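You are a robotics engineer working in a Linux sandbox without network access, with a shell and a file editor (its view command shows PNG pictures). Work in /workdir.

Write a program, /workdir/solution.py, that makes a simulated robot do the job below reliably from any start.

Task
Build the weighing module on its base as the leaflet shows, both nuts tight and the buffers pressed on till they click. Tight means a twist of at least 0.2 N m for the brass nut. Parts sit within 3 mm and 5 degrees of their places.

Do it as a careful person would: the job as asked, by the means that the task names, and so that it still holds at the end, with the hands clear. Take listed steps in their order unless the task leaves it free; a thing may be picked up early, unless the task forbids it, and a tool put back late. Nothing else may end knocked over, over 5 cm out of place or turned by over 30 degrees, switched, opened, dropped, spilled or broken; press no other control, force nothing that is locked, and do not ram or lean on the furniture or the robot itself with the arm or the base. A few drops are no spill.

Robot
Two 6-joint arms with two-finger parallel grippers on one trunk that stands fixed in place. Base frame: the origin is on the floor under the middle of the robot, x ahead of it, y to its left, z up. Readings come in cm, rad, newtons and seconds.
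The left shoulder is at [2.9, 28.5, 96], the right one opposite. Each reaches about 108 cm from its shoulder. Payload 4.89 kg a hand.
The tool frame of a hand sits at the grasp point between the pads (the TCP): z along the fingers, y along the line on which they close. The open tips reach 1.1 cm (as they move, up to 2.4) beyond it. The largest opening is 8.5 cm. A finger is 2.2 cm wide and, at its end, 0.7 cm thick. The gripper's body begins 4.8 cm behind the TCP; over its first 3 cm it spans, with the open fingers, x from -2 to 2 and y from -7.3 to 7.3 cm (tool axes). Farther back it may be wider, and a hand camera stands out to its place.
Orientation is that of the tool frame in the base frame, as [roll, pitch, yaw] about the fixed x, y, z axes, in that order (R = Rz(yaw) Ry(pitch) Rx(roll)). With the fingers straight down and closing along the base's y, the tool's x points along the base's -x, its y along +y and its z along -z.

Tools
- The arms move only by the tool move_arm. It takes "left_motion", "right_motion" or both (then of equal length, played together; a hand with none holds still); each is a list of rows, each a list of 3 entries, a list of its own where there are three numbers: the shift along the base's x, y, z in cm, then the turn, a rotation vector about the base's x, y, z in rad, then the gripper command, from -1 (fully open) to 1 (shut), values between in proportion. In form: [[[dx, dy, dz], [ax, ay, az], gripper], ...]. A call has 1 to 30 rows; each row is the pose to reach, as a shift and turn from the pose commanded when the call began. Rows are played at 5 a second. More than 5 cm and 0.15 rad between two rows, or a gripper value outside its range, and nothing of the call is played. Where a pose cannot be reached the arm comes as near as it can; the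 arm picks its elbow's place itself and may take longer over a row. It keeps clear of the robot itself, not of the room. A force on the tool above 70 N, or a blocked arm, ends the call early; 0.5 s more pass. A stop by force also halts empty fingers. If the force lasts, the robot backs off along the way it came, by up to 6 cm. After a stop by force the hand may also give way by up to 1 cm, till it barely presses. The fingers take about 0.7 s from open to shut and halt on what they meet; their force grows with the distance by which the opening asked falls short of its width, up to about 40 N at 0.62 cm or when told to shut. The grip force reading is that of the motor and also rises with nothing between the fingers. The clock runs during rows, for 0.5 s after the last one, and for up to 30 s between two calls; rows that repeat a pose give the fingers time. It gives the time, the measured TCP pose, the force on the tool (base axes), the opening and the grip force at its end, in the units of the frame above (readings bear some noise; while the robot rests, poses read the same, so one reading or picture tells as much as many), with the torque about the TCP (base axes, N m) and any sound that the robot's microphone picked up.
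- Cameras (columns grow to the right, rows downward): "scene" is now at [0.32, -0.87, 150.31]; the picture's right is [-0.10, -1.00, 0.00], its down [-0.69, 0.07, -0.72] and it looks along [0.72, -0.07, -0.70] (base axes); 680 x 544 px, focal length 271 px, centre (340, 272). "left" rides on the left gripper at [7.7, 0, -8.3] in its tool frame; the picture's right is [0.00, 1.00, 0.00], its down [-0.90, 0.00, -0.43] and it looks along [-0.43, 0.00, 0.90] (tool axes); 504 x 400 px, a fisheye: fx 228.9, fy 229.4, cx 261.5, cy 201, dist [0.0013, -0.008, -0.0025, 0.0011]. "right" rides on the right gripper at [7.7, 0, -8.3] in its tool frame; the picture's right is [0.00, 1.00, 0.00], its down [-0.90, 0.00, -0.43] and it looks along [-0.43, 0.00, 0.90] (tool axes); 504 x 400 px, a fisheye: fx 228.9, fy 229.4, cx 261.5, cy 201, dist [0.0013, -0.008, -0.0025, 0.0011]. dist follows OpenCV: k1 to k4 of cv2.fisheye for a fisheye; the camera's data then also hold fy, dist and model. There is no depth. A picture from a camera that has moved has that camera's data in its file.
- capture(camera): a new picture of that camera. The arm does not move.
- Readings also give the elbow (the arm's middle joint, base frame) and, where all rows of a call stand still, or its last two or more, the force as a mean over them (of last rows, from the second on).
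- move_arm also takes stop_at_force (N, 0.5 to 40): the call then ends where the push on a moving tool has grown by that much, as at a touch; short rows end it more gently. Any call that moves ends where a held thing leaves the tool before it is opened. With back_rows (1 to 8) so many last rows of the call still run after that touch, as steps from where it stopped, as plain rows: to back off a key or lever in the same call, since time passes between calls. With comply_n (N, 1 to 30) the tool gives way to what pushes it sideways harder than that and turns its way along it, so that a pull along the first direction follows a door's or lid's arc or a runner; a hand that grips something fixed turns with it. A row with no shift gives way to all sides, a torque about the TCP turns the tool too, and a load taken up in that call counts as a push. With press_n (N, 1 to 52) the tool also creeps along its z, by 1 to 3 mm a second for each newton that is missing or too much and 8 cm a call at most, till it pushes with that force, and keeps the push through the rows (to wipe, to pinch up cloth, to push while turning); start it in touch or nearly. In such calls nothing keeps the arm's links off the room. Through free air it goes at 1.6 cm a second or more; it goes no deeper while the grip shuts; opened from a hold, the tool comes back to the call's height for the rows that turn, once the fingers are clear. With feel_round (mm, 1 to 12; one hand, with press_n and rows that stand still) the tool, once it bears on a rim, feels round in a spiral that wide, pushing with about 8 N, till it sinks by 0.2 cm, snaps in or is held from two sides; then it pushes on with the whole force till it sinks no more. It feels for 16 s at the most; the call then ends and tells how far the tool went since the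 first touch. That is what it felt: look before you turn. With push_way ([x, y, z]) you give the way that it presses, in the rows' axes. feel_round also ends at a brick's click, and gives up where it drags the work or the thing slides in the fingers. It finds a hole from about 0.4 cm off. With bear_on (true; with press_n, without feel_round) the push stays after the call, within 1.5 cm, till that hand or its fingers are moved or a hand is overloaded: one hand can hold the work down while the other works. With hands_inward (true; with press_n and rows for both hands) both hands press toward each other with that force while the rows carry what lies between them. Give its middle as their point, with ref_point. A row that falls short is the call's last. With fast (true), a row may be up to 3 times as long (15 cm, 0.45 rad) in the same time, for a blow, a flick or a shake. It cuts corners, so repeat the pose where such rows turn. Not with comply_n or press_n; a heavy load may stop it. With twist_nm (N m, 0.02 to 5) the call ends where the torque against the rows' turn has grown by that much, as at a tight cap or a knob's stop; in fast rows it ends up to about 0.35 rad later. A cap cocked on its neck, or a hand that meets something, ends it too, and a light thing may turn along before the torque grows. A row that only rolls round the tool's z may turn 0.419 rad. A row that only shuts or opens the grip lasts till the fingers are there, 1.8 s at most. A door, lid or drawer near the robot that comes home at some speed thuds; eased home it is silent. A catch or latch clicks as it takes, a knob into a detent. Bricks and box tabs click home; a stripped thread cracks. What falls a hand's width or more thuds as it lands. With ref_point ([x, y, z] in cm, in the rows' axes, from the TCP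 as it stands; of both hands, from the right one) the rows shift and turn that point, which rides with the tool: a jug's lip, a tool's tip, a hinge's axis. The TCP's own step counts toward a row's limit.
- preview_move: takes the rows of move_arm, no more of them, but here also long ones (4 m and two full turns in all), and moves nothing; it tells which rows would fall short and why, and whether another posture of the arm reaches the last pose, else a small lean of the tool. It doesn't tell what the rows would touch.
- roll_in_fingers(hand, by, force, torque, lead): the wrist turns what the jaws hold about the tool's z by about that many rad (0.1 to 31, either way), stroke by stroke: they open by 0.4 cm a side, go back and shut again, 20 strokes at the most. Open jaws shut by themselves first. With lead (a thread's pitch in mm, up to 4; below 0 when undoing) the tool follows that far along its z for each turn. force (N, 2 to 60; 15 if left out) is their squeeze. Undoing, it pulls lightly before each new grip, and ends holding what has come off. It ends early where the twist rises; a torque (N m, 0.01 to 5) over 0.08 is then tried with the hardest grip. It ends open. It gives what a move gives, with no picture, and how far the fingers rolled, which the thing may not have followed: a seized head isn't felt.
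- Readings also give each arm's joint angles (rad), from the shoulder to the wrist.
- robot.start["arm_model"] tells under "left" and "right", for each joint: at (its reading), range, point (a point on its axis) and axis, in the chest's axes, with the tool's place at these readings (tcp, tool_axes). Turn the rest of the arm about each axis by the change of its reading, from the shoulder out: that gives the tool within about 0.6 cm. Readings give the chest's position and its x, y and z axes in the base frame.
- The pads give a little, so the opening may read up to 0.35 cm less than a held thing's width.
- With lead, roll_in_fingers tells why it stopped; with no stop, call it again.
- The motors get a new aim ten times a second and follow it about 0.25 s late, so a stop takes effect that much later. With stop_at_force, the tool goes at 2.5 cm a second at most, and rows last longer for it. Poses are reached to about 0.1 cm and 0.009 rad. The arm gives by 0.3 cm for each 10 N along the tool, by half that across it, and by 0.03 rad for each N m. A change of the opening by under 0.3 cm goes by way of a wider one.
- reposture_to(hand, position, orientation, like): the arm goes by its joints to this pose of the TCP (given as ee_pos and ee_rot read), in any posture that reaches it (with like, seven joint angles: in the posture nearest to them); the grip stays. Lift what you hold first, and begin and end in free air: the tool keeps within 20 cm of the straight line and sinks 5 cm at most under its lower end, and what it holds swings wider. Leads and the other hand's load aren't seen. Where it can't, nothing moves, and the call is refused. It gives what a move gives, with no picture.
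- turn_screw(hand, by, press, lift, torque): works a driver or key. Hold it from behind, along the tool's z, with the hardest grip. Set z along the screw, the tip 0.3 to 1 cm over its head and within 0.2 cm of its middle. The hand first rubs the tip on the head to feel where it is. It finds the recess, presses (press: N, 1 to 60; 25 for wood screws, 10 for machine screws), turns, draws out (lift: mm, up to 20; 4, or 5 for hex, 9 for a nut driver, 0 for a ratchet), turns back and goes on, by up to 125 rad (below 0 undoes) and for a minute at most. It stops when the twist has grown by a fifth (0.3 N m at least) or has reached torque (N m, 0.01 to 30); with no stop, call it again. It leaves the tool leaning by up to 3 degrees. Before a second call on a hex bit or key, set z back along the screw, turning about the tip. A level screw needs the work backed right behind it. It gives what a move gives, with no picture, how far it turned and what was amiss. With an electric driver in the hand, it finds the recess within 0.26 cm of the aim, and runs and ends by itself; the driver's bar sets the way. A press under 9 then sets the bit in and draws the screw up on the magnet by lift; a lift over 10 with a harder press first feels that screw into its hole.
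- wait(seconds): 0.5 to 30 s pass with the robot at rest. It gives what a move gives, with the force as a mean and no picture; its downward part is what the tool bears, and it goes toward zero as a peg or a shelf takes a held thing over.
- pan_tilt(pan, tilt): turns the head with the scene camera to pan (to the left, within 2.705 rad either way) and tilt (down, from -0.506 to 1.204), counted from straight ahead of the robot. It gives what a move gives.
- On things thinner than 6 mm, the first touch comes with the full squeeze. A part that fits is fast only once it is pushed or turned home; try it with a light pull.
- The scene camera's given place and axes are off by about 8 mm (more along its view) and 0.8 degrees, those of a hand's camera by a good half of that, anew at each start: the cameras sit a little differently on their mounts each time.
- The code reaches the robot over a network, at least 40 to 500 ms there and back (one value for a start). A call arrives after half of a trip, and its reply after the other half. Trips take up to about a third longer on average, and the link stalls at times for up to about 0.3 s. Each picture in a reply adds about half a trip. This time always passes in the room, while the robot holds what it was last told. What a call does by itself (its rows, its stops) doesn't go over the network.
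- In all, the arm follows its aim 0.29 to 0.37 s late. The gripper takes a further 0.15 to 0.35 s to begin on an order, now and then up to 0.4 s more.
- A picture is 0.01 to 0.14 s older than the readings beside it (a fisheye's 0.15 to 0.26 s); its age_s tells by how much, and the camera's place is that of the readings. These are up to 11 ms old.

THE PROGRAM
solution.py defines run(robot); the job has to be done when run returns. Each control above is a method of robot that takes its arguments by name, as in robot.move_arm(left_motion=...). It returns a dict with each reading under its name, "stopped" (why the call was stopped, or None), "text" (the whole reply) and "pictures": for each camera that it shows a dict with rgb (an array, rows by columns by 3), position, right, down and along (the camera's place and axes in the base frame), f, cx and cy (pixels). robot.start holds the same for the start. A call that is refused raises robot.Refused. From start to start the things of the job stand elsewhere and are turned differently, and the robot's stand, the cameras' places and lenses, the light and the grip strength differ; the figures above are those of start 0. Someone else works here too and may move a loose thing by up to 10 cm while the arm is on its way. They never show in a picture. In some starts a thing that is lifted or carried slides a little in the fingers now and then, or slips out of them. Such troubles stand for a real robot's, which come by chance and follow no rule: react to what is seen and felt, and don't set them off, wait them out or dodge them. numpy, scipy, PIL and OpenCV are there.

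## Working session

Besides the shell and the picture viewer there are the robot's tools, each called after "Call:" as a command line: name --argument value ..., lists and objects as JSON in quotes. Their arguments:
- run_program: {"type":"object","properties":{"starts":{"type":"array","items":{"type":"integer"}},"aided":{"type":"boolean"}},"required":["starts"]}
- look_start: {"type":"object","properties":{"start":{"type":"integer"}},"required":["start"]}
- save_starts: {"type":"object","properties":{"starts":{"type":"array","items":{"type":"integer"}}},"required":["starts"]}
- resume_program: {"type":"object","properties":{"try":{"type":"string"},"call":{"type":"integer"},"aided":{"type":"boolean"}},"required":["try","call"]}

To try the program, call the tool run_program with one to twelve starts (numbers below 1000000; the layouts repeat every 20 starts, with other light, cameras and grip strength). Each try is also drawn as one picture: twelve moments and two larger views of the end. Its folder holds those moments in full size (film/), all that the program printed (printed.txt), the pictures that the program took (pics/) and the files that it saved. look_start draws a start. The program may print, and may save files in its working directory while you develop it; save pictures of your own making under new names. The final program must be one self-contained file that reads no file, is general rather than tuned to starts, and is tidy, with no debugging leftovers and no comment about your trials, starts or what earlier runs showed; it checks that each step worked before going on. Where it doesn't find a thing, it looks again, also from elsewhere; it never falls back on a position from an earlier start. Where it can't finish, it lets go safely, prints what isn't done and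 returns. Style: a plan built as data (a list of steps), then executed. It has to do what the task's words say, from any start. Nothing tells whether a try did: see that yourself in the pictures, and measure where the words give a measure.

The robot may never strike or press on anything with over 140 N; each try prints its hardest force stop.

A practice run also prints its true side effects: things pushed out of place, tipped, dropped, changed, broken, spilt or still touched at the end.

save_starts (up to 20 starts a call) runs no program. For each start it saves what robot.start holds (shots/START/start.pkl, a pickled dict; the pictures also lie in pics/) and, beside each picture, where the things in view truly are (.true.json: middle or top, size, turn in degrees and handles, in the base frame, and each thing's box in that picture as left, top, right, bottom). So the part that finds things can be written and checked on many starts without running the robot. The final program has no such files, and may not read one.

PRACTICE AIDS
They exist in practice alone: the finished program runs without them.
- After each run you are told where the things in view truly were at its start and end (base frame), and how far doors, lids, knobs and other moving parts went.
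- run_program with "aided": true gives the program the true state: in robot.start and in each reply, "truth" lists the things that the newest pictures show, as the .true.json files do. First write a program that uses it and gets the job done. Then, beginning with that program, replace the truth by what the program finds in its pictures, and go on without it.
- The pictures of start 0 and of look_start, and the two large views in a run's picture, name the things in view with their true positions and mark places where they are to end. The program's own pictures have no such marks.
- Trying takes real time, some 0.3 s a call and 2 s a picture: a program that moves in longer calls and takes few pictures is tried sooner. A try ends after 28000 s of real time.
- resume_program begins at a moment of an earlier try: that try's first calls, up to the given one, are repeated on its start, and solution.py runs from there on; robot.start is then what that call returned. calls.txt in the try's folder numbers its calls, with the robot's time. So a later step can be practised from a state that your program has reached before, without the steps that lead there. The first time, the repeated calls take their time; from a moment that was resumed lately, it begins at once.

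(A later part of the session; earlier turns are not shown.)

```bash
cd /workdir/dev && cat p4_arm.py p5_bench.py p6_plan.py
```

```text
# ----------------------------------------------------------------------------
# An arm
# ----------------------------------------------------------------------------


class Arm:
    ROW_SHIFT, ROW_TURN = 4.0, 0.14
    WRIST_LIMIT = 2.92

    def __init__(self, robot, name):
        self.robot, self.name, self.reply = robot, name, robot.start
        self.aim, self.grip = self.pose, -1.0
        self.held, self.width = None, 0.0    # the part in the fingers, posed in the tool frame, and its width there
        self.sounds = ""
        self.camera = Camera(robot.start["pictures"][name], self.pose)
        model = robot.start["arm_model"][name]
        points, axes = np.array(model["point"]), np.array(model["axis"])

        def link(a, b):
            return norm(np.cross(points[b] - points[a], axes[1]))

        self.shoulder = points[0] + robot.start["chest position"]
        self.span = link(1, 3) + link(3, 4)
        self.wrist_link = link(4, 6) if link(5, 6) < 1 else abs((points[6] - points[5]) @ axes[5])
        self.hand_length = norm(np.cross(np.array(model["tcp"]) - points[5], axes[5]))
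        self.side_step = float((points[5] - points[0]) @ axes[1])

    def read(self, name):
        return self.reply[f"{self.name}_{name}"]

    @property
    def pose(self):
        return frame(self.read("ee_pos"), Rotation.from_euler("xyz", self.read("ee_rot")).as_rotvec())

    @property
    def opening(self):
        return self.read("grip_width")

    @property
    def gripping(self):
        return self.held is not None and self.opening > max(self.width - 0.6, 0.08)

    def posture(self, pose):
        """For a tool pose: the forearm's end, the arm's heading and the wrist's roll."""
        fx, fy, fz = fingers = pose[:3, 2]
        wrist = pose[:3, 3] - self.hand_length * fingers - self.shoulder
        heading = math.atan2(wrist[1], wrist[0]) - math.asin(self.side_step / max(math.hypot(*wrist[:2]), 20))
        c, s = math.cos(heading), math.sin(heading)
        outward = np.array([-fz * c, -fz * s, fx * c + fy * s]) / math.hypot(fz, fx * c + fy * s)
        forearm = wrist - self.side_step * np.array([-s, c, 0]) - self.wrist_link * outward
        return forearm, heading, math.atan2(pose[:3, 1] @ -outward, pose[:3, 0] @ -outward)

    def wrist_joints(self, pose):
        """The middles of the wrist's housings."""
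        forearm, heading, _ = self.posture(pose)
        end = self.shoulder + forearm
        return np.array([end, end + self.side_step * np.array([-math.sin(heading), math.cos(heading), 0]),
                         pose[:3, 3] - self.hand_length * pose[:3, 2]])

    def slack(self, pose):
        """How much farther the arm could stretch."""
        return self.span - norm(self.posture(pose)[0])

    def roll(self, pose):
        return self.posture(pose)[2]

    def reaches(self, pose, slack=0.5):
        forearm, _, roll = self.posture(pose)
        return self.span - norm(forearm) > slack and abs(roll) < self.WRIST_LIMIT

    def within_reach(self, pose, slack=1.0):
        """The pose, drawn in toward the shoulder as far as the arm needs."""
        inward = self.shoulder[:2] - pose[:2, 3]
        while self.slack(pose) < slack:
            pose = shifted(pose, *(0.3 * inward / norm(inward)))
        return pose

    def unwound(self, pose):
        """A tool pose as position, lean and the yaw that the wrist gets to without passing its stop."""
        axis = np.cross((0, 0, -1), pose[:3, 2])
        lean = axis / (norm(axis) + 1e-12) * math.acos(np.clip(-pose[2, 2], -1, 1))
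        yaw = yaw_of(frame(turn=-lean) @ pose @ inverse(FINGERS_DOWN))
        _, heading, roll = self.posture(pose)
        return np.r_[pose[:3, 3], lean, heading + roll + wrap(yaw - heading - roll)]

    def path(self, *poses, step=ROW_SHIFT):
        """The poses of the rows that lead from the first tool pose through the others."""
        rows = []
        for a, b in zip(map(self.unwound, poses), map(self.unwound, poses[1:])):
            turn = math.hypot(norm(b[3:6] - a[3:6]), b[6] - a[6]) * 1.05
            count = math.ceil(max(norm(b[:3] - a[:3]) / step, turn / self.ROW_TURN, 1e-3))
            rows += [frame(p[:3], p[3:6]) @ flat(0, 0, 0, p[6]) @ FINGERS_DOWN for p in np.linspace(a, b, count + 1)[1:]]
        return rows

    def play(self, poses, **options):
        """Go through the poses in as few calls as may be. Tells whether no call was stopped."""
        while poses:
            count = next((k for k, pose in enumerate(poses[:30]) if norm(turn_between(self.aim, pose)) > 2.8), 30)
            batch, poses = poses[:count], poses[count:]
            rows = [[(pose[:3, 3] - self.aim[:3, 3]).tolist(), turn_between(self.aim, pose).tolist(), self.grip] for pose in batch]
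            self.reply = self.robot.move_arm(**{f"{self.name}_motion": rows}, **options)
            self.aim = batch[-1]
            self.sounds += f" {self.reply.get('heard', '')}"
            if self.reply["stopped"]:
                self.aim = self.pose
                return False
            if norm(self.pose[:3, 3] - self.aim[:3, 3]) > 0.4 or norm(turn_between(self.aim, self.pose)) > 0.03:
                self.aim = self.pose
        return True

    def move(self, *goals, step=ROW_SHIFT, **options):
        """A move through free air; where it ends also corrects what the arm is thought to aim at."""
        poses = self.path(self.aim, *goals, step=step)
        arrived = self.play(poses + poses[-1:] * 2, **options)
        self.aim = blend(self.aim, self.pose, 0.5)
        return arrived

    def press(self, force, poses=None, **options):
        """Push along the fingers with that force, standing still or while going through the poses."""
        unstopped = self.play(poses or [self.aim] * 2, press_n=force, **options)
        self.aim = self.pose
        return unstopped

    def use(self, control, **arguments):
        """Call one of the robot's other controls for this hand."""
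        self.reply = getattr(self.robot, control)(hand=self.name, **arguments)
        self.aim = self.pose
        return self.reply

    def work_fingers(self, opening):
        """Open the fingers that wide; 0 shuts them."""
        grip = float(np.clip(1 - 2 * opening / FULL_OPENING, -1, 1))
        if grip != self.grip:
            self.grip = grip
            self.play([self.aim] * 2)


# ----------------------------------------------------------------------------
# What stands on the bench, and where the gripper has room
# ----------------------------------------------------------------------------

WORK_AREA = (58.0, 112.0, -72.0, 34.0)     # the stretch in front of the robot that is searched
USUAL_BENCH_HEIGHT = 74.0                  # a first guess; the base's edges give the true one


def surface_points(shape, step=0.8):
    """Points all over the sides and underside of a shape's solids."""
    boxes = shape.boxes + [(np.array([x - r, y - r, z0]), np.array([x + r, y + r, z1])) for x, y, z0, z1, r, _ in shape.rounds]
    clouds = []
    for low, high in boxes:
        spans = [np.linspace(a, b, max(2, math.ceil((b - a) / step) + 1)) for a, b in zip(low, high)]
        cloud = np.stack(np.meshgrid(*spans, indexing="ij"), -1).reshape(-1, 3)
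        clouds.append(cloud[((cloud == low) | (cloud == high)).sum(1) >= 2])
    return np.vstack(clouds)


HAND_BODY = surface_points(
    Shape().box(-2, 2, -7.3, 7.3, -7.8, -4.8).box(-3.8, 3.8, -6.5, 6.5, -12, -7.8).box(-4, 4, -4, 4, -18, -12)
    .box(-5.5, 5.5, -5.5, 5.5, -30, -18).box(3, 9.7, -2.2, 2.2, -12, -7), 1.3)
WRIST_SIZE = 6.5


@functools.lru_cache(None)
def finger_points(opening):
    return surface_points(finger_shape(opening), 0.6)


@functools.lru_cache(None)
def part_points(kind):
    return surface_points(kind.shape)


class Bench:
    MAP_STEP = 0.5
    MAP_AREA = (45.0, 130.0, -95.0, 50.0)

    def __init__(self):
        self.z = USUAL_BENCH_HEIGHT
        self.loose, self.built = [], {}
        self.lost = set()    # kinds of which one may have fallen
        self.to_edge = self.to_tall = self.to_clutter = None

    @property
    def module(self):
        return list(self.built.values())

    def move_module(self, pose):
        """The base is at this pose now, and all that is built on it has gone along."""
        change = pose @ inverse(self.built["base"].pose)
        for part in self.module:
            part.pose = change @ part.pose

    def points(self):
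        return grid_points(*WORK_AREA, self.z, 1.0).reshape(-1, 3)

    def map_out(self, views):
        """Find the bench's edge, and whatever stands on it that is none of the parts."""
        points = grid_points(*self.MAP_AREA, self.z, self.MAP_STEP)
        bare, other = np.zeros(points.shape[:2], bool), np.zeros(points.shape[:2], bool)
        for view in views:
            shown = view.shows(points.reshape(-1, 3), self.module + self.loose).reshape(bare.shape)
            shown &= np.linalg.norm(points - view.pose[:3, 3], axis=2) < 62
            tint = sample(view.tint("bench"), view.pixels(points))
            bare |= shown & (tint > 0.5)
            other |= shown & (tint < 0.5)
        _, labels = cv2.connectedComponents(cv2.morphologyEx(np.uint8(bare), cv2.MORPH_OPEN, np.ones((3, 3))))
        top = labels == 1 + np.bincount(labels.ravel())[1:].argmax()
        hull = cv2.fillConvexPoly(np.zeros(bare.shape, np.uint8), cv2.convexHull(cv2.findNonZero(np.uint8(top))), 1)
        self.to_edge = cv2.distanceTransform(hull, cv2.DIST_L2, 5) * self.MAP_STEP
        strange = np.uint8(other & ~bare & (self.to_edge > 1.5))
        clutter = cv2.morphologyEx(strange, cv2.MORPH_OPEN, np.ones((2, 2)))
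        clutter.flat[~self.is_apart(points.reshape(-1, 3), 1.5)] = 0
        self.to_clutter = cv2.distanceTransform(1 - clutter, cv2.DIST_L2, 5) * self.MAP_STEP
        tall = cv2.morphologyEx(strange, cv2.MORPH_OPEN, np.ones((5, 5)))
        _, labels, stats, _ = cv2.connectedComponentsWithStats(tall)
        tall = (labels > 0) & (stats[labels, cv2.CC_STAT_AREA] * self.MAP_STEP ** 2 > 220)
        self.to_tall = cv2.distanceTransform(np.uint8(~tall), cv2.DIST_L2, 5) * self.MAP_STEP

    def avoid(self, spot):
        """Put nothing down near this spot."""
        points = grid_points(*self.MAP_AREA, self.z, self.MAP_STEP)
        self.to_clutter = np.minimum(self.to_clutter, np.linalg.norm(points[..., :2] - spot[:2], axis=2) - 3)

    def look_up(self, chart, points):
        cells = np.rint((np.atleast_2d(points)[:, :2] - self.MAP_AREA[::2]) / self.MAP_STEP).astype(int)
        cells = np.clip(cells, 0, np.array(chart.shape) - 1)
        return chart[cells[:, 0], cells[:, 1]]

    def is_apart(self, points, margin, but=()):
        """Which of the points keep `margin` from the module and the loose parts."""
        apart = np.ones(len(points), bool)
        for part in self.module + self.loose:
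            size, centre = norm(part.kind.high - part.kind.middle) + margin, part.centre
            near = (np.abs(points[:, :2] - centre[:2]) < size).all(1) & (points[:, 2] < centre[2] + size)
            if part not in but and near.any():
                apart[near] &= ~part.kind.shape.shelters(apply(inverse(part.pose), points[near]), margin)
        return apart

    def is_free(self, points, margin, but=()):
        """Whether the points keep `margin` from all that stands on the bench."""
        if self.to_tall is not None:
            leaning_back = 0.2 * (points[:, 2] - self.z)
            if (self.look_up(self.to_tall, points - leaning_back[:, None] * (1, 0, 0)) < margin + 0.5).any():
                return False
        return self.is_apart(points, margin, but).all()

    def room(self, arm, tool, opening, but=(), margins=(1.0, 0.5, 0.2)):
        """The first of the margins that the fingers keep from everything; 0 if they keep none, or hand or wrist would touch."""
        fingers, body, wrist = apply(tool, finger_points(round(opening, 1))), apply(tool, HAND_BODY), arm.wrist_joints(tool)
        if fingers[:, 2].min() < self.z + 0.02 or body[:, 2].min() < self.z + 0.8 or wrist[:, 2].min() < self.z + WRIST_SIZE + 4:
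            return 0.0
        if not self.is_free(body, 0.6) or not self.is_free(wrist, WRIST_SIZE):
            return 0.0
        return next((margin for margin in margins if self.is_free(fingers, margin, but)), 0.0)

    def add_sightings(self, view, region):
        """Bring the list of loose parts up to date with a picture of that region."""
        seen, base = [], self.built["base"]
        for kind in LOOSE_KINDS:
            found = detect(view, kind, self.z, region, self.module, (0,) + (kind.falls if kind in self.lost else ()))
            if kind in self.lost:
                lying = [each for each in ON_SIDE if each.upright is kind]
                found += [part for each in lying for part in detect(view, each, self.z, region, self.module)]
                found += [part for each in [kind] + lying
                          for part in detect(view, each, self.z + PLATE, region_about(base.centre, 11), self.module, (0,) + kind.falls, "slate")]
            seen += best_apart([part for part in found if self.could_be(part) and not any(covers(other, part.centre) for other in seen)])
        kept = [part for part in self.loose
                if not any(covers(new, part.centre) or covers(part, new.centre) for new in seen) and not self.is_gone(view, part)]
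        self.loose = kept + seen

    def could_be(self, part):
        """Whether there is a place for a loose part so: on the bench beside the base, or on the base beside what is built."""
        base = self.built["base"]
        foot = part.centre[2] - part.kind.depth(tilt_of(part.pose)) if part.fallen else part.pose[2, 3]
        return covers(base, part.centre) == (foot > self.z + 0.7) and self.is_apart(part.centre[None], 0, [base] + self.loose)[0]

    def is_gone(self, view, part):
        """Whether the picture shows bare bench where the part was."""
        points = part.centre + np.array([[0, 0, 0], [0.5, 0, 0], [-0.5, 0, 0], [0, 0.5, 0], [0, -0.5, 0]])
        return view.shows(points).all() and sample(view.tint("bench"), view.pixels(points)).mean() > 0.6


def covers(part, point):
    """Whether the part takes up that place, seen from above."""
    if part.kind.period == 0:
        return distance(part.centre, point) < part.kind.high[0] + 0.5
    return bool(part.kind.shape.shelters(apply(inverse(part.pose), point)[None] * (1, 1, 0), 0.3)[0])


def region_about(point, half):
    return point[0] - half, point[0] + half, point[1] - half, point[1] + half


# ----------------------------------------------------------------------------
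# The plan, in the leaflet's order
# ----------------------------------------------------------------------------


@dataclass(frozen=True)
class Step:
    name: str
    kind: Kind
    onto: str       # the part whose pins take this one
    place: tuple    # in that part's frame
    pins: float     # how far the pins stand above the place
    fixing: str     # "slip", "screw", "click" or "lay"


PLAN = [
    Step("lower spacer", SPACER, "base", (-6.1, 0, 1.4), 4.1, "slip"),
    Step("load cell", CELL, "base", (-2.0, 0, 2.4), 3.1, "slip"),
    Step("lower nut", NUT, "base", (-7.2, 0, 4.6), 0.9, "screw"),
    Step("upper spacer", SPACER, "load cell", (4.1, 0, 2.2), 2.9, "slip"),
    Step("carrier", CARRIER, "load cell", (5.2, 0, 3.2), 1.9, "slip"),
    Step("upper nut", NUT, "load cell", (5.2, 0, 4.2), 0.9, "screw"),
    *[Step(f"buffer {k + 1}", BUFFER, "carrier", (x, y, 1.0), 0.9, "click") for k, (x, y) in enumerate(CORNERS)],
    Step("pan", PAN, "carrier", (0, 0, 3.1), 1.0, "lay"),
]
LAST_STEP = {step.kind: step for step in PLAN}


class Trouble(Exception):
    """A try went wrong; the step may be tried again."""


class DeadEnd(Trouble):
    """Trying again would do harm."""


# ----------------------------------------------------------------------------
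# Choosing grasps, places and ways
# ----------------------------------------------------------------------------

LEANS = [0] + [side * lean for lean in (0.05, 0.1, 0.2, 0.3, 0.42, 0.55, 0.7) for side in (1, -1)]
APPROACH = 5.0    # how far back along the fingers the hand waits and looks before a grasp
HOVER = 0.8       # how far above its pins a part waits while the hand looks at it
ROLL_OVER = 0.86  # well past the angle at which a slab on its side tips over


@dataclass(eq=False)
class Grasp:
    part: Part
    held: np.ndarray    # the part's pose in the tool frame
    width: float
    opening: float
    cost: float
    for_fitting: bool = False

    @property
    def tool(self):
        return self.part.pose @ inverse(self.held)


def backed_off(tool, length):
    return tool @ frame((0, 0, -length))


def ways_to_hold(part):
    """Every grip of an upright part, with the camera on either side and the fingers at every lean."""
    for grip in part.kind.grips:
        for yaw in (grip.yaw, grip.yaw + math.pi):
            for lean in LEANS:
                sine = math.sin(lean)
                tips = flat(grip.x, grip.y, grip.z, yaw) @ tool_pose((1.1 * sine, 0, 1.1 * abs(sine)), 0, lean)
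                held = inverse(backed_off(tips, tip_reach(grip.width)))
                yield Grasp(part, held, grip.width, grip.width, grip.cost + 4 * abs(lean), grip.for_fitting and not part.kind.foot_side)


def ways_to_set_up(part):
    """Grasps of a fallen round part from which a swing of the hand stands it up, or lays an upturned one on its side."""
    kind, tilt, axis = part.kind, tilt_of(part.pose), part.pose[:3, 2]
    width, upturned = kind.grips[0].width, tilt > 2.5
    next_tilt = math.pi / 2 if upturned else 0.0
    for heading in np.arange(0, 2 * math.pi, math.pi / 6) if upturned else [math.atan2(axis[1], axis[0])]:
        for side, lean in itertools.product((1, -1), (0, 0.3, -0.3, 0.55, -0.55, 0.7, -0.7, -0.87, -1.02)):
            next_lean = lean + side * (tilt - next_tilt)
            if not -1.05 < next_lean < 0.72:
                continue
            # The pads' corners just clear the ground, both before the swing and after it.
            ups = np.array([tool_pose((0, 0, 0), 0, each)[2, [0, 2]] for each in (lean, next_lean)])
            heights = -1.1 * np.abs(ups[:, 0]) + (kind.depth(tilt), kind.depth(next_tilt)) - 0.18
            x, z = np.linalg.solve(ups, heights)
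            tool = tool_pose(part.centre, heading + (side < 0) * math.pi, lean) @ frame((-x, 0, -z - tip_reach(width)))
            yield Grasp(part, inverse(tool) @ part.pose, width, width, 2 + 2 * max(lean, next_lean, 0.55) + 0.1 * lean)


def rest_for(held):
    """About the origin: the pose in which a part that is held so is let go, and the part as it then comes to rest.

    A slab on its side is let go on its edge, rolled so far that it tips onto its foot.
    """
    kind, lean = held.kind, math.atan2(held.pose[0, 2], -held.pose[2, 2])
    if kind.foot_side:
        edge = (0, kind.foot_side * kind.upright.shape.boxes[0][1][2] / 2, 0)
        return frame(turn=(-kind.foot_side * ROLL_OVER, 0, 0)) @ inverse(frame(edge)), Part(kind.upright, flat(0, 1.5 * kind.foot_side, 0))
    pose = np.eye(4)
    if abs(lean) > 1.3 and kind.period == 0:
        pose = tool_pose((0, 0, 0), 0, math.copysign(math.pi / 2, lean) - lean) @ held.pose
        pose = shifted(pose, *((0, 0, kind.depth(math.pi / 2)) - apply(pose, kind.middle)))
    return pose, Part(kind, pose)


def has_room(bench, arm, grasp):
    """Whether the open fingers can come down round the part; sets the opening and adds to the cost."""
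    for play, cost in ((1.8, 0.0), (1.1, 0.4)):
        room = min(bench.room(arm, backed_off(grasp.tool, back), grasp.width + play, [grasp.part]) for back in (0, 2.5, APPROACH))
        if room:
            grasp.opening, grasp.cost = grasp.width + play, grasp.cost + cost + 1 - room
            return True
    return False


def best_grasp(bench, arm, part, suits=lambda grasp: True):
    """The cheapest grasp that the arm reaches, that has room and that suits; None if there is none."""
    grasps = [grasp for grasp in (ways_to_set_up if part.fallen else ways_to_hold)(part)
              if arm.reaches(grasp.tool) and arm.reaches(shifted(backed_off(grasp.tool, APPROACH), dz=1))]
    for grasp in grasps:
        grasp.cost += 0.15 * abs(arm.roll(grasp.tool))
    best = None
    for grasp in sorted(grasps, key=lambda grasp: grasp.cost):
        if best and grasp.cost > best.cost:
            break
        if has_room(bench, arm, grasp) and (not best or grasp.cost < best.cost) and suits(grasp):
            best = grasp
    return best


def place_of(bench, step):
    return bench.built[step.onto].pose @ frame(step.place)


def foreseen(bench, step):
    """The bench as it will be when the step's turn has come."""
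    later, turn = copy.copy(bench), PLAN.index(step)
    later.built = dict(bench.built)
    later.loose = [part for part in bench.loose if PLAN.index(LAST_STEP[part.kind.upright]) >= turn]
    for earlier in PLAN[:turn]:
        later.built.setdefault(earlier.name, Part(earlier.kind, place_of(later, earlier)))
    return later


def seat_for(bench, arm, step, held, width):
    """The pose in which a part, so held, is best set on its place; None if the hand cannot do that."""
    lean = math.acos(np.clip(-held[2, 2], -1, 1))
    if lean > {"slip": 0.35, "lay": 0.45, "click": 0.25, "screw": 0.07}[step.fixing]:
        return None
    seats = [place_of(bench, step) @ flat(0, 0, 0, yaw) for yaw in np.arange(0, 2 * math.pi - 0.01, step.kind.period or math.pi / 10)]
    roll = 2.2 if step.fixing == "screw" else 0.0
    for seat in sorted(seats, key=lambda seat: abs(arm.roll(seat @ inverse(held)) - roll)):
        tool = seat @ inverse(held)
        if (arm.reaches(tool) and arm.reaches(shifted(tool, dz=step.pins + HOVER), 0.3)
                and bench.room(arm, tool, width + 1.0, margins=(0.03,))):
            return seat
    return None


def direct_grasp(bench, arm, part, step):
    """A grasp with which the part can go straight to its place."""
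    return best_grasp(bench, arm, part, lambda grasp: grasp.for_fitting and seat_for(bench, arm, step, grasp.held, grasp.width) is not None)


def free_spot(bench, arm, fitter, step):
    """Where `arm` can let go of the part that it holds, so that `fitter` can take it on; and the part as it will rest there."""
    kind, held, later = arm.held.kind, arm.held.pose, foreseen(bench, step)
    release, rest = rest_for(arm.held)
    here, goal = apply(arm.aim @ held, kind.middle), place_of(later, step)[:3, 3]
    spots = grid_points(*WORK_AREA, bench.z, 2.5).reshape(-1, 3)
    spots = [spot for spot in spots[bench.look_up(bench.to_edge, spots) > rest.kind.high[1] + 4]
             if fitter.slack(tool_pose(spot + (0, 0, APPROACH + 3))) > 1.5]
    spots.sort(key=lambda spot: distance(spot, here) + 0.5 * distance(spot, goal) - 2 * min(bench.look_up(bench.to_edge, spot)[0], 12))
    yaws = sorted(np.arange(0, 2 * math.pi - 0.01, math.pi / 8), key=lambda yaw: abs(arm.roll(flat(*goal, yaw) @ release @ inverse(held))))
    opening, least = (arm.width + 0.6, 0.2) if kind.foot_side else (arm.width + 1.4, 0.5)

    def has_space(place, margin):
        points, tool = apply(place @ rest.pose, part_points(rest.kind)), place @ release @ inverse(held)
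        return (arm.reaches(tool) and arm.reaches(shifted(backed_off(tool, APPROACH), dz=1))
                and bench.look_up(bench.to_edge, points).min() > 2.5 and bench.look_up(bench.to_clutter, points).min() > 3.5
                and bench.is_free(points, margin) and all(bench.room(arm, backed_off(tool, back), opening) >= least for back in (0, 2.5, APPROACH)))

    for margin in (2.5, 1.2):
        places = (flat(*spot, yaw) for spot in spots if bench.is_free(spot[None], min(kind.high[1], 1.5) + margin) for yaw in yaws)
        for place in itertools.islice((place for place in places if has_space(place, margin)), 60):
            part = Part(rest.kind, place @ rest.pose)
            if best_grasp(bench, fitter, part) if part.fallen else direct_grasp(later, fitter, part, step):
                return place @ release, part
    raise Trouble(f"no free spot for the {kind.name}")


def is_clear(bench, arm, tool, margin):
    """Whether the hand, and what it holds, can be at that pose."""
    if not arm.reaches(tool, 0.1) or not bench.room(arm, tool, arm.opening, margins=(margin,)):
        return False
    if arm.held is None:
        return True
    points = apply(tool @ arm.held.pose, part_points(arm.held.kind))
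    return points[:, 2].min() > bench.z + margin and bench.is_free(points, margin)


def way_to(bench, arm, goal):
    """Poses that lead the hand up, across and down to the goal, no higher than it needs."""
    start = arm.aim
    top = max(start[2, 3], goal[2, 3])
    for margin in (1.5, 0.6):
        for rise in (0, 1, 2, 3.5, 5, 7, 10, 14):
            up, over = (arm.within_reach(shifted(pose, dz=top + rise - pose[2, 3]), 0.2) for pose in (start, goal))
            across = [arm.within_reach(pose, 0.2) for pose in arm.path(up, over, step=3.0)]
            near_end = 2 * margin + 1
            if all(is_clear(bench, arm, pose, margin if min(norm(pose[:3, 3] - end[:3, 3]) for end in (start, goal)) > near_end else 0.3)
                   for pose in arm.path(up, *across, step=1.5)):
                return [up, *across, goal]
    return None


def viewpoint(arm, target, away, yaw=0.0, lean=0.0):
    """A tool pose from which the hand's camera sees the target, clear of the fingers."""
    pose = tool_pose((0, 0, 0), yaw, lean)
    eye, sight = (pose @ arm.camera.mount)[:3, 3], pose[:3, :3] @ (-0.25, 0, 0.968)
    return arm.within_reach(shifted(pose, *(np.array(target) - away * sight - eye)))


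def viewpoint_over(bench, arm, grasp):
    """Back along the fingers from the grasp, as far as the hand needs with its present opening."""
    poses = [arm.within_reach(backed_off(grasp.tool, APPROACH + more), 0.2) for more in (0, 2, 4, 7)]
    return next((pose for pose in poses if is_clear(bench, arm, pose, 0.6)), poses[-1])
```

```bash
cd /workdir/dev && cat p7_job.py p8_run.py
```

```text
# ----------------------------------------------------------------------------
# The job
# ----------------------------------------------------------------------------

TIGHT = 0.3      # N m with which the nuts are done up
PITCH = 1.0      # mm
LEAST_ROLL = 15  # rad; a nut that is tight sooner has jammed on its way down
SEATED = 0.3     # a part that stops higher above its place than this is not home
TRIES = 6        # for each step
PLACE_TOLERANCE = 0.3
ANGLE_TOLERANCE = math.radians(4)


class Job:
    def __init__(self, robot):
        self.robot, self.bench = robot, Bench()
        self.left, self.right = Arm(robot, "left"), Arm(robot, "right")
        self.base_astray = False

    # -- moving and looking

    def travel(self, arm, goal):
        way = way_to(self.bench, arm, goal)
        if way is None:
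            raise Trouble("no clear way for the hand")
        if not arm.move(*way, step=3.0 if arm.held else Arm.ROW_SHIFT):
            raise Trouble(f"the hand was stopped on its way: {arm.reply['stopped']}")

    def park(self, arm):
        """Take the hand back to its own side, high above the bench's front."""
        goal = tool_pose((WORK_AREA[0] - 6, arm.shoulder[1] * 1.1, self.bench.z + 26))
        if norm(arm.aim[:3, 3] - goal[:3, 3]) > 1:
            self.travel(arm, goal)

    def take_turn(self, arm):
        self.park(self.left if arm is self.right else self.right)

    def look(self, arm):
        picture = self.robot.capture(camera=arm.name)["pictures"][arm.name]
        arm.camera.note_mount(picture, arm.pose)
        return View(picture, arm.camera, arm.opening, self.bench.points())

    def look_from(self, arm, pose):
        self.travel(arm, pose)
        return self.look(arm)

    # -- getting to know the bench

    def survey(self):
        """Pictures of the whole work area from above, each with the region that it shows well."""
        x0, x1, y0, y1 = WORK_AREA
        shots = []
        for arm, stops in ((self.left, (0.68, 0.86)), (self.right, (0.56, 0.38, 0.2))):
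            self.take_turn(arm)
            for share in stops:
                y = y0 + share * (y1 - y0)
                view = self.look_from(arm, viewpoint(arm, ((x0 + x1) / 2 - 4, y, self.bench.z), 34))
                shots.append((view, (x0, x1, max(y - 24, y0), min(y + 24, y1))))
        return shots

    def find_base(self, shots):
        """Its brass stop tells which way round the base stands; once built on, it is taken to have kept that way."""
        known, found = self.bench.built.get("base"), []
        for view, region in shots:
            for pose in candidates(view, BASE, np.eye(4), self.bench.z, region, ()):
                pose = fit_standing([view], BASE, pose)
                score, share = agreement(view, BASE, pose)
                ways = [pose, pose @ flat(0, 0, 0, math.pi)]
                stop = grid_points(2.4, 4, -0.8, 0.8, 2, 0.2)
                signs = [way[:3, 0] @ known.pose[:3, 0] if known else sample(view.tint("brass"), view.pixels(apply(way, stop))).mean()
                         for way in ways]
                if score > 0.4 and share > 0.5 and max(signs) > 0.1:
                    found.append(Part(BASE, ways[int(np.argmax(signs))], score * share))
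        if not found:
            raise Trouble("the base is not to be seen")
        best = max(found, key=lambda part: part.score)
        self.bench.built.setdefault("base", best)
        self.bench.move_module(best.pose)

    def track_base(self, views, fitted=()):
        """See whether the base, which stands loose, is still where it was, and follow it."""
        bench, base = self.bench, self.bench.built["base"]
        others = bench.module[1:] + bench.loose + list(fitted)
        pose = fit_standing(views, BASE, base.pose, others, COARSE, 0.3)
        score, share = max(agreement(view, BASE, pose, others) for view in views)
        if share > 0.4 and score < 0.35:
            self.base_astray = True
            raise Trouble("the base is not where it was")
        if share > 0.4 and score > 0.6:
            ends = [(-8, 0, 0), (8, 0, 0)]
            moved = np.linalg.norm(apply(pose, ends) - apply(base.pose, ends), axis=1).max() > 0.17
            bench.move_module(blend(base.pose, pose, 1.0 if moved else 0.3))

    def feel_height(self):
        """Touch the base's plate with the shut fingers, to learn how high it and the bench are."""
        arm, base = self.right, self.bench.built["base"]
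        spot = min((apply(base.pose, (0, y, PLATE)) for y in (-4, 4)), key=lambda spot: distance(spot, arm.shoulder))
        touch = backed_off(tool_pose(spot), tip_reach(0))
        self.travel(arm, shifted(touch, dz=6))
        arm.work_fingers(0)
        arm.move(shifted(touch, dz=2))
        touched = not arm.play(arm.path(arm.aim, shifted(touch, dz=-1.5), step=0.12), stop_at_force=3)
        error = arm.pose[2, 3] - touch[2, 3]
        arm.move(shifted(touch, dz=6))
        arm.work_fingers(FULL_OPENING)
        if not touched:
            raise Trouble("the base's plate was not felt")
        base.pose = shifted(base.pose, dz=error)
        self.bench.z = base.pose[2, 3]

    def circle_base(self, arm, angles):
        middle = apply(self.bench.built["base"].pose, (0, 0, PLATE))
        self.take_turn(arm)
        return [self.look_from(arm, viewpoint(arm, middle, 21, yaw, lean)) for yaw, lean in angles]

    def calibrate(self, views, slack):
        """Find where a hand's camera truly sits from its pictures of the base, whose place may be off by `slack`."""
        base, camera = self.bench.built["base"], views[0].camera
        first, correction = base.pose, camera.correction

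        def arrange(x):
            camera.correction = correction @ frame(x[:3], x[3:6])
            return shifted(first, *x[6:9]) @ flat(0, 0, 0, x[9])

        spread = np.r_[0.5, 0.5, 0.5, 0.015, 0.015, 0.015, slack, 0.05 * slack[0]] + 1e-5
        base.pose = fit(views, BASE, arrange, spread, ((14, True), (10, True)) + COARSE + FINE[2:], self.bench.loose)
        self.bench.z = base.pose[2, 3]
        if np.median([agreement(view, BASE, base.pose, self.bench.loose)[0] for view in views]) < 0.6:
            camera.correction, base.pose = correction, first
            raise Trouble("the pictures of the base do not agree")

    def take_stock(self, shots):
        self.bench.loose = []
        for view, region in shots:
            self.bench.add_sightings(view, region)
        self.bench.map_out([view for view, _ in shots])

    def prepare(self):
        shots = self.survey()
        self.find_base(shots)
        self.take_stock(shots)
        views = self.circle_base(self.right, ((-2.2, 0), (-1.4, 0), (-0.7, 0.35), (0, 0), (0.7, 0.35), (1.6, 0), (2.4, -0.2)))
        self.calibrate(views, (1, 1, 1))
        self.feel_height()
        self.calibrate(views, (1, 1, 0))
        self.calibrate(self.circle_base(self.left, ((-1.6, 0.2), (-0.6, 0.3), (0.5, 0.2))), (0, 0, 0))
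        self.take_stock(shots)

    # -- fetching a part

    def search(self, kind):
        """Look over the bench again, then round the module from all sides, until a part of the kind shows."""
        bench = self.bench
        bench.lost.add(kind)
        for view, region in self.survey():
            bench.add_sightings(view, region)
        middle = bench.built["base"].centre
        for arm, dx, dy, yaw in ((self.right, 0, -14, -1.6), (self.right, 12, 0, 2.6), (self.right, 0, 14, 1.6), (self.right, -12, 0, 0),
                                 (self.right, 8, -32, 1.0), (self.left, 8, 30, -1.0)):
            if any(part.kind.upright is kind for part in bench.loose):
                return
            self.take_turn(arm)
            target = (middle[0] + dx, middle[1] + dy, bench.z)
            bench.add_sightings(self.look_from(arm, viewpoint(arm, target, 25, yaw)), region_about(target, 22))

    def choose(self, step):
        """The arm and the grasp for the step's next move, and whether that takes the part straight to its place.

        A part that the growing module would shut in is moved first.
        """
        bench, arms = self.bench, (self.right, self.left)

        def moves(parts):
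            return [(arm, grasp, False) for part in parts for arm in arms if (grasp := best_grasp(bench, arm, part))]

        if not any(part.kind.upright is step.kind for part in bench.loose):
            self.search(step.kind)
        parts = [part for part in bench.loose if part.kind.upright is step.kind]
        shut_in = [part for part in bench.loose if part.score > 0.65 and LAST_STEP[part.kind.upright].name not in bench.built
                   and not any(best_grasp(foreseen(bench, LAST_STEP[part.kind.upright]), arm, part) for arm in arms)]
        options = (moves(shut_in)
                   or [(self.right, grasp, True) for part in parts if (grasp := direct_grasp(bench, self.right, part, step))]
                   or moves(parts))
        if not options:
            bench.loose = [part for part in bench.loose if part not in parts]
            raise Trouble(f"no {step.kind.name} is to be had")
        return min(options, key=lambda option: option[1].cost - 2 * option[1].part.score)

    def sight(self, arm, part):
        """Look again at a loose part and at what is round it. Tells whether it is still about where it was."""
        bench, view = self.bench, self.look(arm)
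        bench.loose.remove(part)
        others = bench.module + bench.loose
        before, pose = part.centre, fit_standing([view], part.kind, part.pose, others)
        score, share = rate(view, part.kind, pose, others)
        if score < 0.65:
            bench.lost.add(part.kind.upright)
        bench.add_sightings(view, region_about(before, 16))
        rivals = [other.score for other in bench.loose if other.kind.upright is part.kind.upright and covers(part, other.centre)]
        if score < max([0.45] + [rival - 0.03 for rival in rivals]) or share < 0.25:
            return False
        part.pose = pose
        bench.loose = [other for other in bench.loose if not covers(part, other.centre)] + [part]
        return distance(before, part.centre) < 1.5

    def close_in(self, arm, grasp):
        """Bring the open hand over the part and look. Tells whether the grasp still holds good."""
        self.take_turn(arm)
        self.travel(arm, viewpoint_over(self.bench, arm, grasp))
        arm.work_fingers(grasp.opening)
        return self.sight(arm, grasp.part) and arm.reaches(grasp.tool, 0.2) and has_room(self.bench, arm, grasp)

    def pick(self, arm, grasp):
        """Come down round the part, see that it is there, take it and lift it. Tells whether that worked."""
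        part, above = grasp.part, backed_off(grasp.tool, APPROACH)
        arm.work_fingers(grasp.opening)
        arm.move(above)
        if arm.move(backed_off(grasp.tool, 3.2), grasp.tool, step=0.4, stop_at_force=8) and self.sight(arm, part):
            off = inverse(arm.pose) @ grasp.tool
            if norm(off[:2, 3]) < 0.5 and norm(turn_between(np.eye(4), off)) < 0.12:
                if norm(off[:2, 3]) > 0.15:
                    arm.move(grasp.tool, step=0.1, stop_at_force=8)
                    off = inverse(arm.pose) @ grasp.tool
                arm.work_fingers(0)
                if -0.45 < arm.opening - grasp.width < 0.15 and arm.opening > 0.03:
                    self.bench.loose.remove(part)
                    arm.held, arm.width = Part(part.kind, shifted(grasp.held, off[0, 3], 0, off[2, 3])), grasp.width
                    if not arm.move(arm.within_reach(shifted(arm.aim, dz=2.0), 0.2), step=0.7):
                        raise Trouble(f"the {part.kind.name} slipped as it was lifted")
                    return True
                arm.work_fingers(max(grasp.opening, arm.opening + 1))
        arm.move(above, step=1.5)
        self.bench.add_sightings(self.look(arm), region_about(part.centre, 16))
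        return False

    def measure_hold(self, arm):
        """Look at the part in the fingers and bring its pose there up to date."""
        view, held = self.look(arm), arm.held
        pose, score = fit_held(view, held, arm.width)
        if not arm.gripping or score < 0.35:
            raise Trouble(f"the {held.kind.name} is not in the fingers as it should be")
        held.pose = inverse(view.tool) @ pose
        return view

    def let_go(self, arm, back, play=1.2):
        """Open the fingers a little and draw them away."""
        arm.work_fingers(arm.width + play)
        arm.held = None
        arm.move(backed_off(arm.aim, 1.5), step=0.4)
        arm.move(arm.within_reach(backed_off(arm.aim, back - 1.5), 0.2), step=1.5)

    def put_down(self, arm, step):
        """Set the held part on a free spot from which the right hand can fit it."""
        kind = arm.held.kind
        pose, part = free_spot(self.bench, arm, self.right, step if step.kind is kind.upright else LAST_STEP[kind.upright])
        self.travel(arm, arm.within_reach(shifted(pose, dz=2.5) @ inverse(arm.held.pose), 0.2))
        with contextlib.suppress(Trouble):
            self.measure_hold(arm)
        tool = pose @ inverse(arm.held.pose)
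        arm.move(arm.within_reach(shifted(tool, dz=2.0), 0.2))
        near = shifted(tool, dz=0.5)
        arm.play(arm.path(arm.aim, near, step=0.4) + arm.path(near, shifted(tool, dz=-0.2), step=0.1), stop_at_force=4)
        if not arm.gripping:
            raise Trouble(f"the {kind.name} slipped out of the fingers")
        if arm.pose[2, 3] > tool[2, 3] + 0.7:
            arm.move(arm.within_reach(shifted(tool, dz=4.0), 0.2), step=1.0)
            self.bench.avoid(part.centre)
            raise Trouble(f"the {kind.name} met something where it was to be put down")
        self.let_go(arm, APPROACH, 0.6 if kind.foot_side else 1.2)
        self.bench.loose.append(part)

    def fetch(self, step):
        """Get a part for the step into the right hand, if need be by way of a better spot."""
        for _ in range(8):
            arm, grasp, direct = self.choose(step)
            if self.close_in(arm, grasp) and self.pick(arm, grasp):
                if direct:
                    return
                self.put_down(arm, step)
        raise Trouble(f"the {step.kind.name} could not be fetched")

    # -- fitting a part

    def seat(self, step):
        arm = self.right
        seat = seat_for(self.bench, arm, step, arm.held.pose, arm.width)
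        if seat is None:
            raise Trouble(f"the {step.kind.name} is held badly for its place")
        return seat

    def line_up(self, step):
        """Hold the part just above its pins; gives the tool pose at which it is home."""
        arm = self.right
        for move, height in ((self.travel, 2.0), (Arm.move, HOVER)):
            move(arm, arm.within_reach(shifted(self.seat(step), dz=step.pins + height) @ inverse(arm.held.pose), 0.1))
            view = self.measure_hold(arm)
            if step.kind is not PAN:
                self.track_base([view], [Part(step.kind, view.tool @ arm.held.pose)])
        home = self.seat(step) @ inverse(arm.held.pose)
        arm.move(shifted(home, dz=step.pins + HOVER - 0.3))
        return home

    def gap(self, home):
        """How far above its place the held part is."""
        arm = self.right
        if not arm.gripping:
            raise Trouble(f"the {arm.held.kind.name} slipped out of the fingers")
        return arm.pose[2, 3] - home[2, 3]

    def lower(self, step, home, force):
        """Down along the pins until the part bears on something."""
        arm, heights = self.right, [step.pins + 0.3, step.pins - 0.3, 0.3, -0.3]
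        rows = arm.path(arm.aim, shifted(home, dz=heights[0]))
        for start, end, length in zip(heights, heights[1:], (0.1, 0.3, 0.1)):
            rows += arm.path(shifted(home, dz=start), shifted(home, dz=end), step=length)
        arm.play(rows, stop_at_force=force)

    def lift_off(self, step, home, why):
        arm = self.right
        arm.move(shifted(arm.aim, dz=step.pins + HOVER - self.gap(home)), step=0.5)
        raise Trouble(f"the {step.kind.name} {why}")

    def ease_on(self, step, home, depth):
        """Slide the part down its pins to `depth` above home, feeling for the way where it catches."""
        self.lower(step, home, 6)
        for _ in range(3):
            if self.gap(home) >= depth:
                self.right.press(10, feel_round=3, push_way=[0, 0, -1])
        if self.gap(home) >= depth:
            self.lift_off(step, home, "did not go onto its pins")

    def slip(self, step, home):
        """Put a part with two holes on a stud and a dowel, and square it up within their play."""
        arm = self.right
        self.ease_on(step, home, SEATED)
        pins = frame(apply(arm.pose @ arm.held.pose, step.kind.holes))
        arm.move(about(pins, frame(turn=turn_between(arm.pose, home)), arm.pose), stop_at_force=6)
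        arm.play(arm.path(arm.aim, shifted(arm.aim, dz=-0.5), step=0.1), stop_at_force=3)

    def lay(self, step, home):
        """Set the pan on the buffers, whose cones draw it into place."""
        self.lower(step, home, 4)
        if self.gap(home) > 0.55:
            self.lift_off(step, home, "did not go over the buffers' tips")

    def holds_fast(self):
        """Pull lightly at the part in the fingers."""
        arm = self.right
        start = arm.pose
        stuck = not arm.play(arm.path(start, shifted(start, dz=0.7), step=0.08), stop_at_force=6)
        return stuck and arm.gripping and arm.pose[2, 3] - start[2, 3] < 0.25

    def screw(self, step, home):
        arm = self.right
        self.ease_on(step, home, step.pins - 0.17)
        stud = frame(apply(arm.aim @ arm.held.pose, (0, 0, 0)))
        angles = np.arange(0.13, arm.roll(arm.aim) + Arm.WRIST_LIMIT - 0.3, 0.13)
        turns = list(itertools.takewhile(lambda pose: arm.slack(pose) > 0, (about(stud, flat(0, 0, 0, -angle), arm.aim) for angle in angles)))
        arm.press(5, turns, twist_nm=0.15)
        if not self.holds_fast():
            self.lift_off(step, home, "did not take its thread")
        self.centre_on_nut()
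        rolled = 0.0
        for _ in range(7):
            reply = arm.use("roll_in_fingers", by=31, lead=PITCH, torque=TIGHT)
            rolled += reply["fingers rolled"]
            if reply["stopped"] and self.is_tight() and rolled > LEAST_ROLL:
                return
        self.let_go(arm, step.pins + 3)
        raise DeadEnd("the nut is on its thread, but does not come down tight")

    def centre_on_nut(self):
        """Take hold of the nut anew if it is off the hand's axis."""
        arm, grip = self.right, NUT.grips[0]
        off = apply(arm.held.pose, (0, 0, grip.z)) - (0, 0, tip_reach(grip.width))
        if abs(off[0]) > 0.12 or abs(off[2]) > 0.2:
            arm.work_fingers(arm.width + 1.0)
            arm.held.pose = shifted(arm.held.pose, -off[0], 0, -off[2])
            arm.move(arm.pose @ frame((off[0], 0, off[2])), step=0.1, stop_at_force=6)

    def is_tight(self):
        """Twist the nut by small steps and read whether it bears the torque."""
        arm = self.right
        arm.grip = 1 - 2 * arm.opening / FULL_OPENING
        arm.work_fingers(0)
        torques = []
        while len(torques) < 12 and max(torques, default=0) < TIGHT - 0.02 and arm.roll(arm.aim) > -Arm.WRIST_LIMIT:
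            arm.play([arm.aim @ flat(0, 0, 0, 0.03)] * 2)
            torques.append(arm.read("moment")[2])
        return len(torques) > 0 and (max(torques) >= TIGHT - 0.02 or np.mean(torques[-3:]) > 0.22)

    def click(self, step, home):
        """Press a buffer onto its pin till it is heard to snap home."""
        arm = self.right
        arm.sounds = ""
        self.lower(step, home, 6)
        for force, feeling in ((10, {"feel_round": 3}), (14, {}), (10, {"feel_round": 4}), (20, {})):
            if not self.snapped() and (feeling or self.gap(home) < step.pins - 0.2):
                arm.press(force, push_way=[0, 0, -1], **feeling)
        if not self.snapped():
            self.lift_off(step, home, "did not click")

    def snapped(self):
        sounds = self.right.sounds
        return max(sounds.rfind("snap"), sounds.rfind("click")) > sounds.rfind("pop")

    def inspect(self, step):
        """Look from two sides at a part that has been let go on its place, and see that it sits there."""
        arm, bench = self.right, self.bench
        heading, yaw = arm.posture(arm.aim)[1], arm.unwound(arm.aim)[6]
        aside = viewpoint(arm, bench.built[step.name].centre, 19, yaw + math.copysign(1.5, heading - yaw))
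        views = [self.look(arm), self.look_from(arm, aside)]
        self.track_base(views)
        part = bench.built.pop(step.name)
        place, others = place_of(bench, step), bench.module + bench.loose
        part.pose = fit_free(views, part.kind, place, others)
        part.score = max(agreement(view, part.kind, part.pose, others)[0] for view in views)
        error = inverse(place) @ part.pose
        if part.score < 0.35:
            bench.lost.add(step.kind)
            bench.add_sightings(views[-1], region_about(part.centre, 20))
            raise Trouble(f"the {step.kind.name} is not to be seen at its place")
        askew = max(abs(yaw_of(error)), tilt_of(error)) > ANGLE_TOLERANCE
        if step.fixing in ("slip", "lay") and (askew or norm(error[:2, 3]) > PLACE_TOLERANCE or error[2, 3] > SEATED + 0.1):
            bench.loose.append(part)
            raise Trouble(f"the {step.kind.name} does not sit right")
        part.pose = place @ flat(error[0, 3], error[1, 3], 0, yaw_of(error))
        bench.built[step.name] = part
        return error

    # -- the steps, and what is done when one goes wrong

    def recover(self, step):
        """Empty the hands and find out again where things are."""
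        for arm in (self.right, self.left):
            if arm.gripping:
                self.put_down(arm, step)
            elif arm.held:
                kind, spot = arm.held.kind.upright, arm.aim[:3, 3]
                self.bench.lost.add(kind)
                arm.held = None
                arm.move(arm.within_reach(shifted(arm.aim, dz=5)))
                arm.work_fingers(FULL_OPENING)
                self.bench.add_sightings(self.look_from(arm, viewpoint(arm, (*spot[:2], self.bench.z), 27)), region_about(spot, 22))
        if self.base_astray:
            self.find_base(self.survey())
            self.base_astray = False

    def fit_part(self, step):
        self.recover(step)
        if step.name not in self.bench.built:
            self.fetch(step)
            getattr(self, step.fixing)(step, self.line_up(step))
            self.let_go(self.right, step.pins + 3)
            self.bench.built[step.name] = Part(step.kind, place_of(self.bench, step))
        self.inspect(step)

    def attempt(self, name, action, tries=TRIES):
        """Carry out an action, trying again where it goes wrong. Tells whether it is done."""
        for _ in range(tries):
            try:
                action()
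                return True
            except (Trouble, self.robot.Refused) as trouble:
                print(f"{name}: {trouble}")
                if isinstance(trouble, DeadEnd):
                    break
        return False

    def finish(self):
        """Leave both hands empty and clear of the bench."""
        for arm in (self.right, self.left):
            if arm.gripping:
                self.attempt("putting down", lambda: self.put_down(arm, LAST_STEP[arm.held.kind.upright]), 2)
            if not self.attempt("drawing back", lambda: self.park(arm), 1):
                arm.move(arm.within_reach(shifted(arm.aim, dz=self.bench.z + 26 - arm.aim[2, 3])))
                self.attempt("drawing back", lambda: self.park(arm), 1)


def run(robot):
    job, undone = Job(robot), list(PLAN)
    try:
        if job.attempt("getting to know the bench", job.prepare, 3):
            while undone and job.attempt(undone[0].name, lambda: job.fit_part(undone[0])):
                undone.pop(0)
    finally:
        job.finish()
        print(f"Not done: {', '.join(step.name for step in undone)}." if undone else "The module is built.")
```

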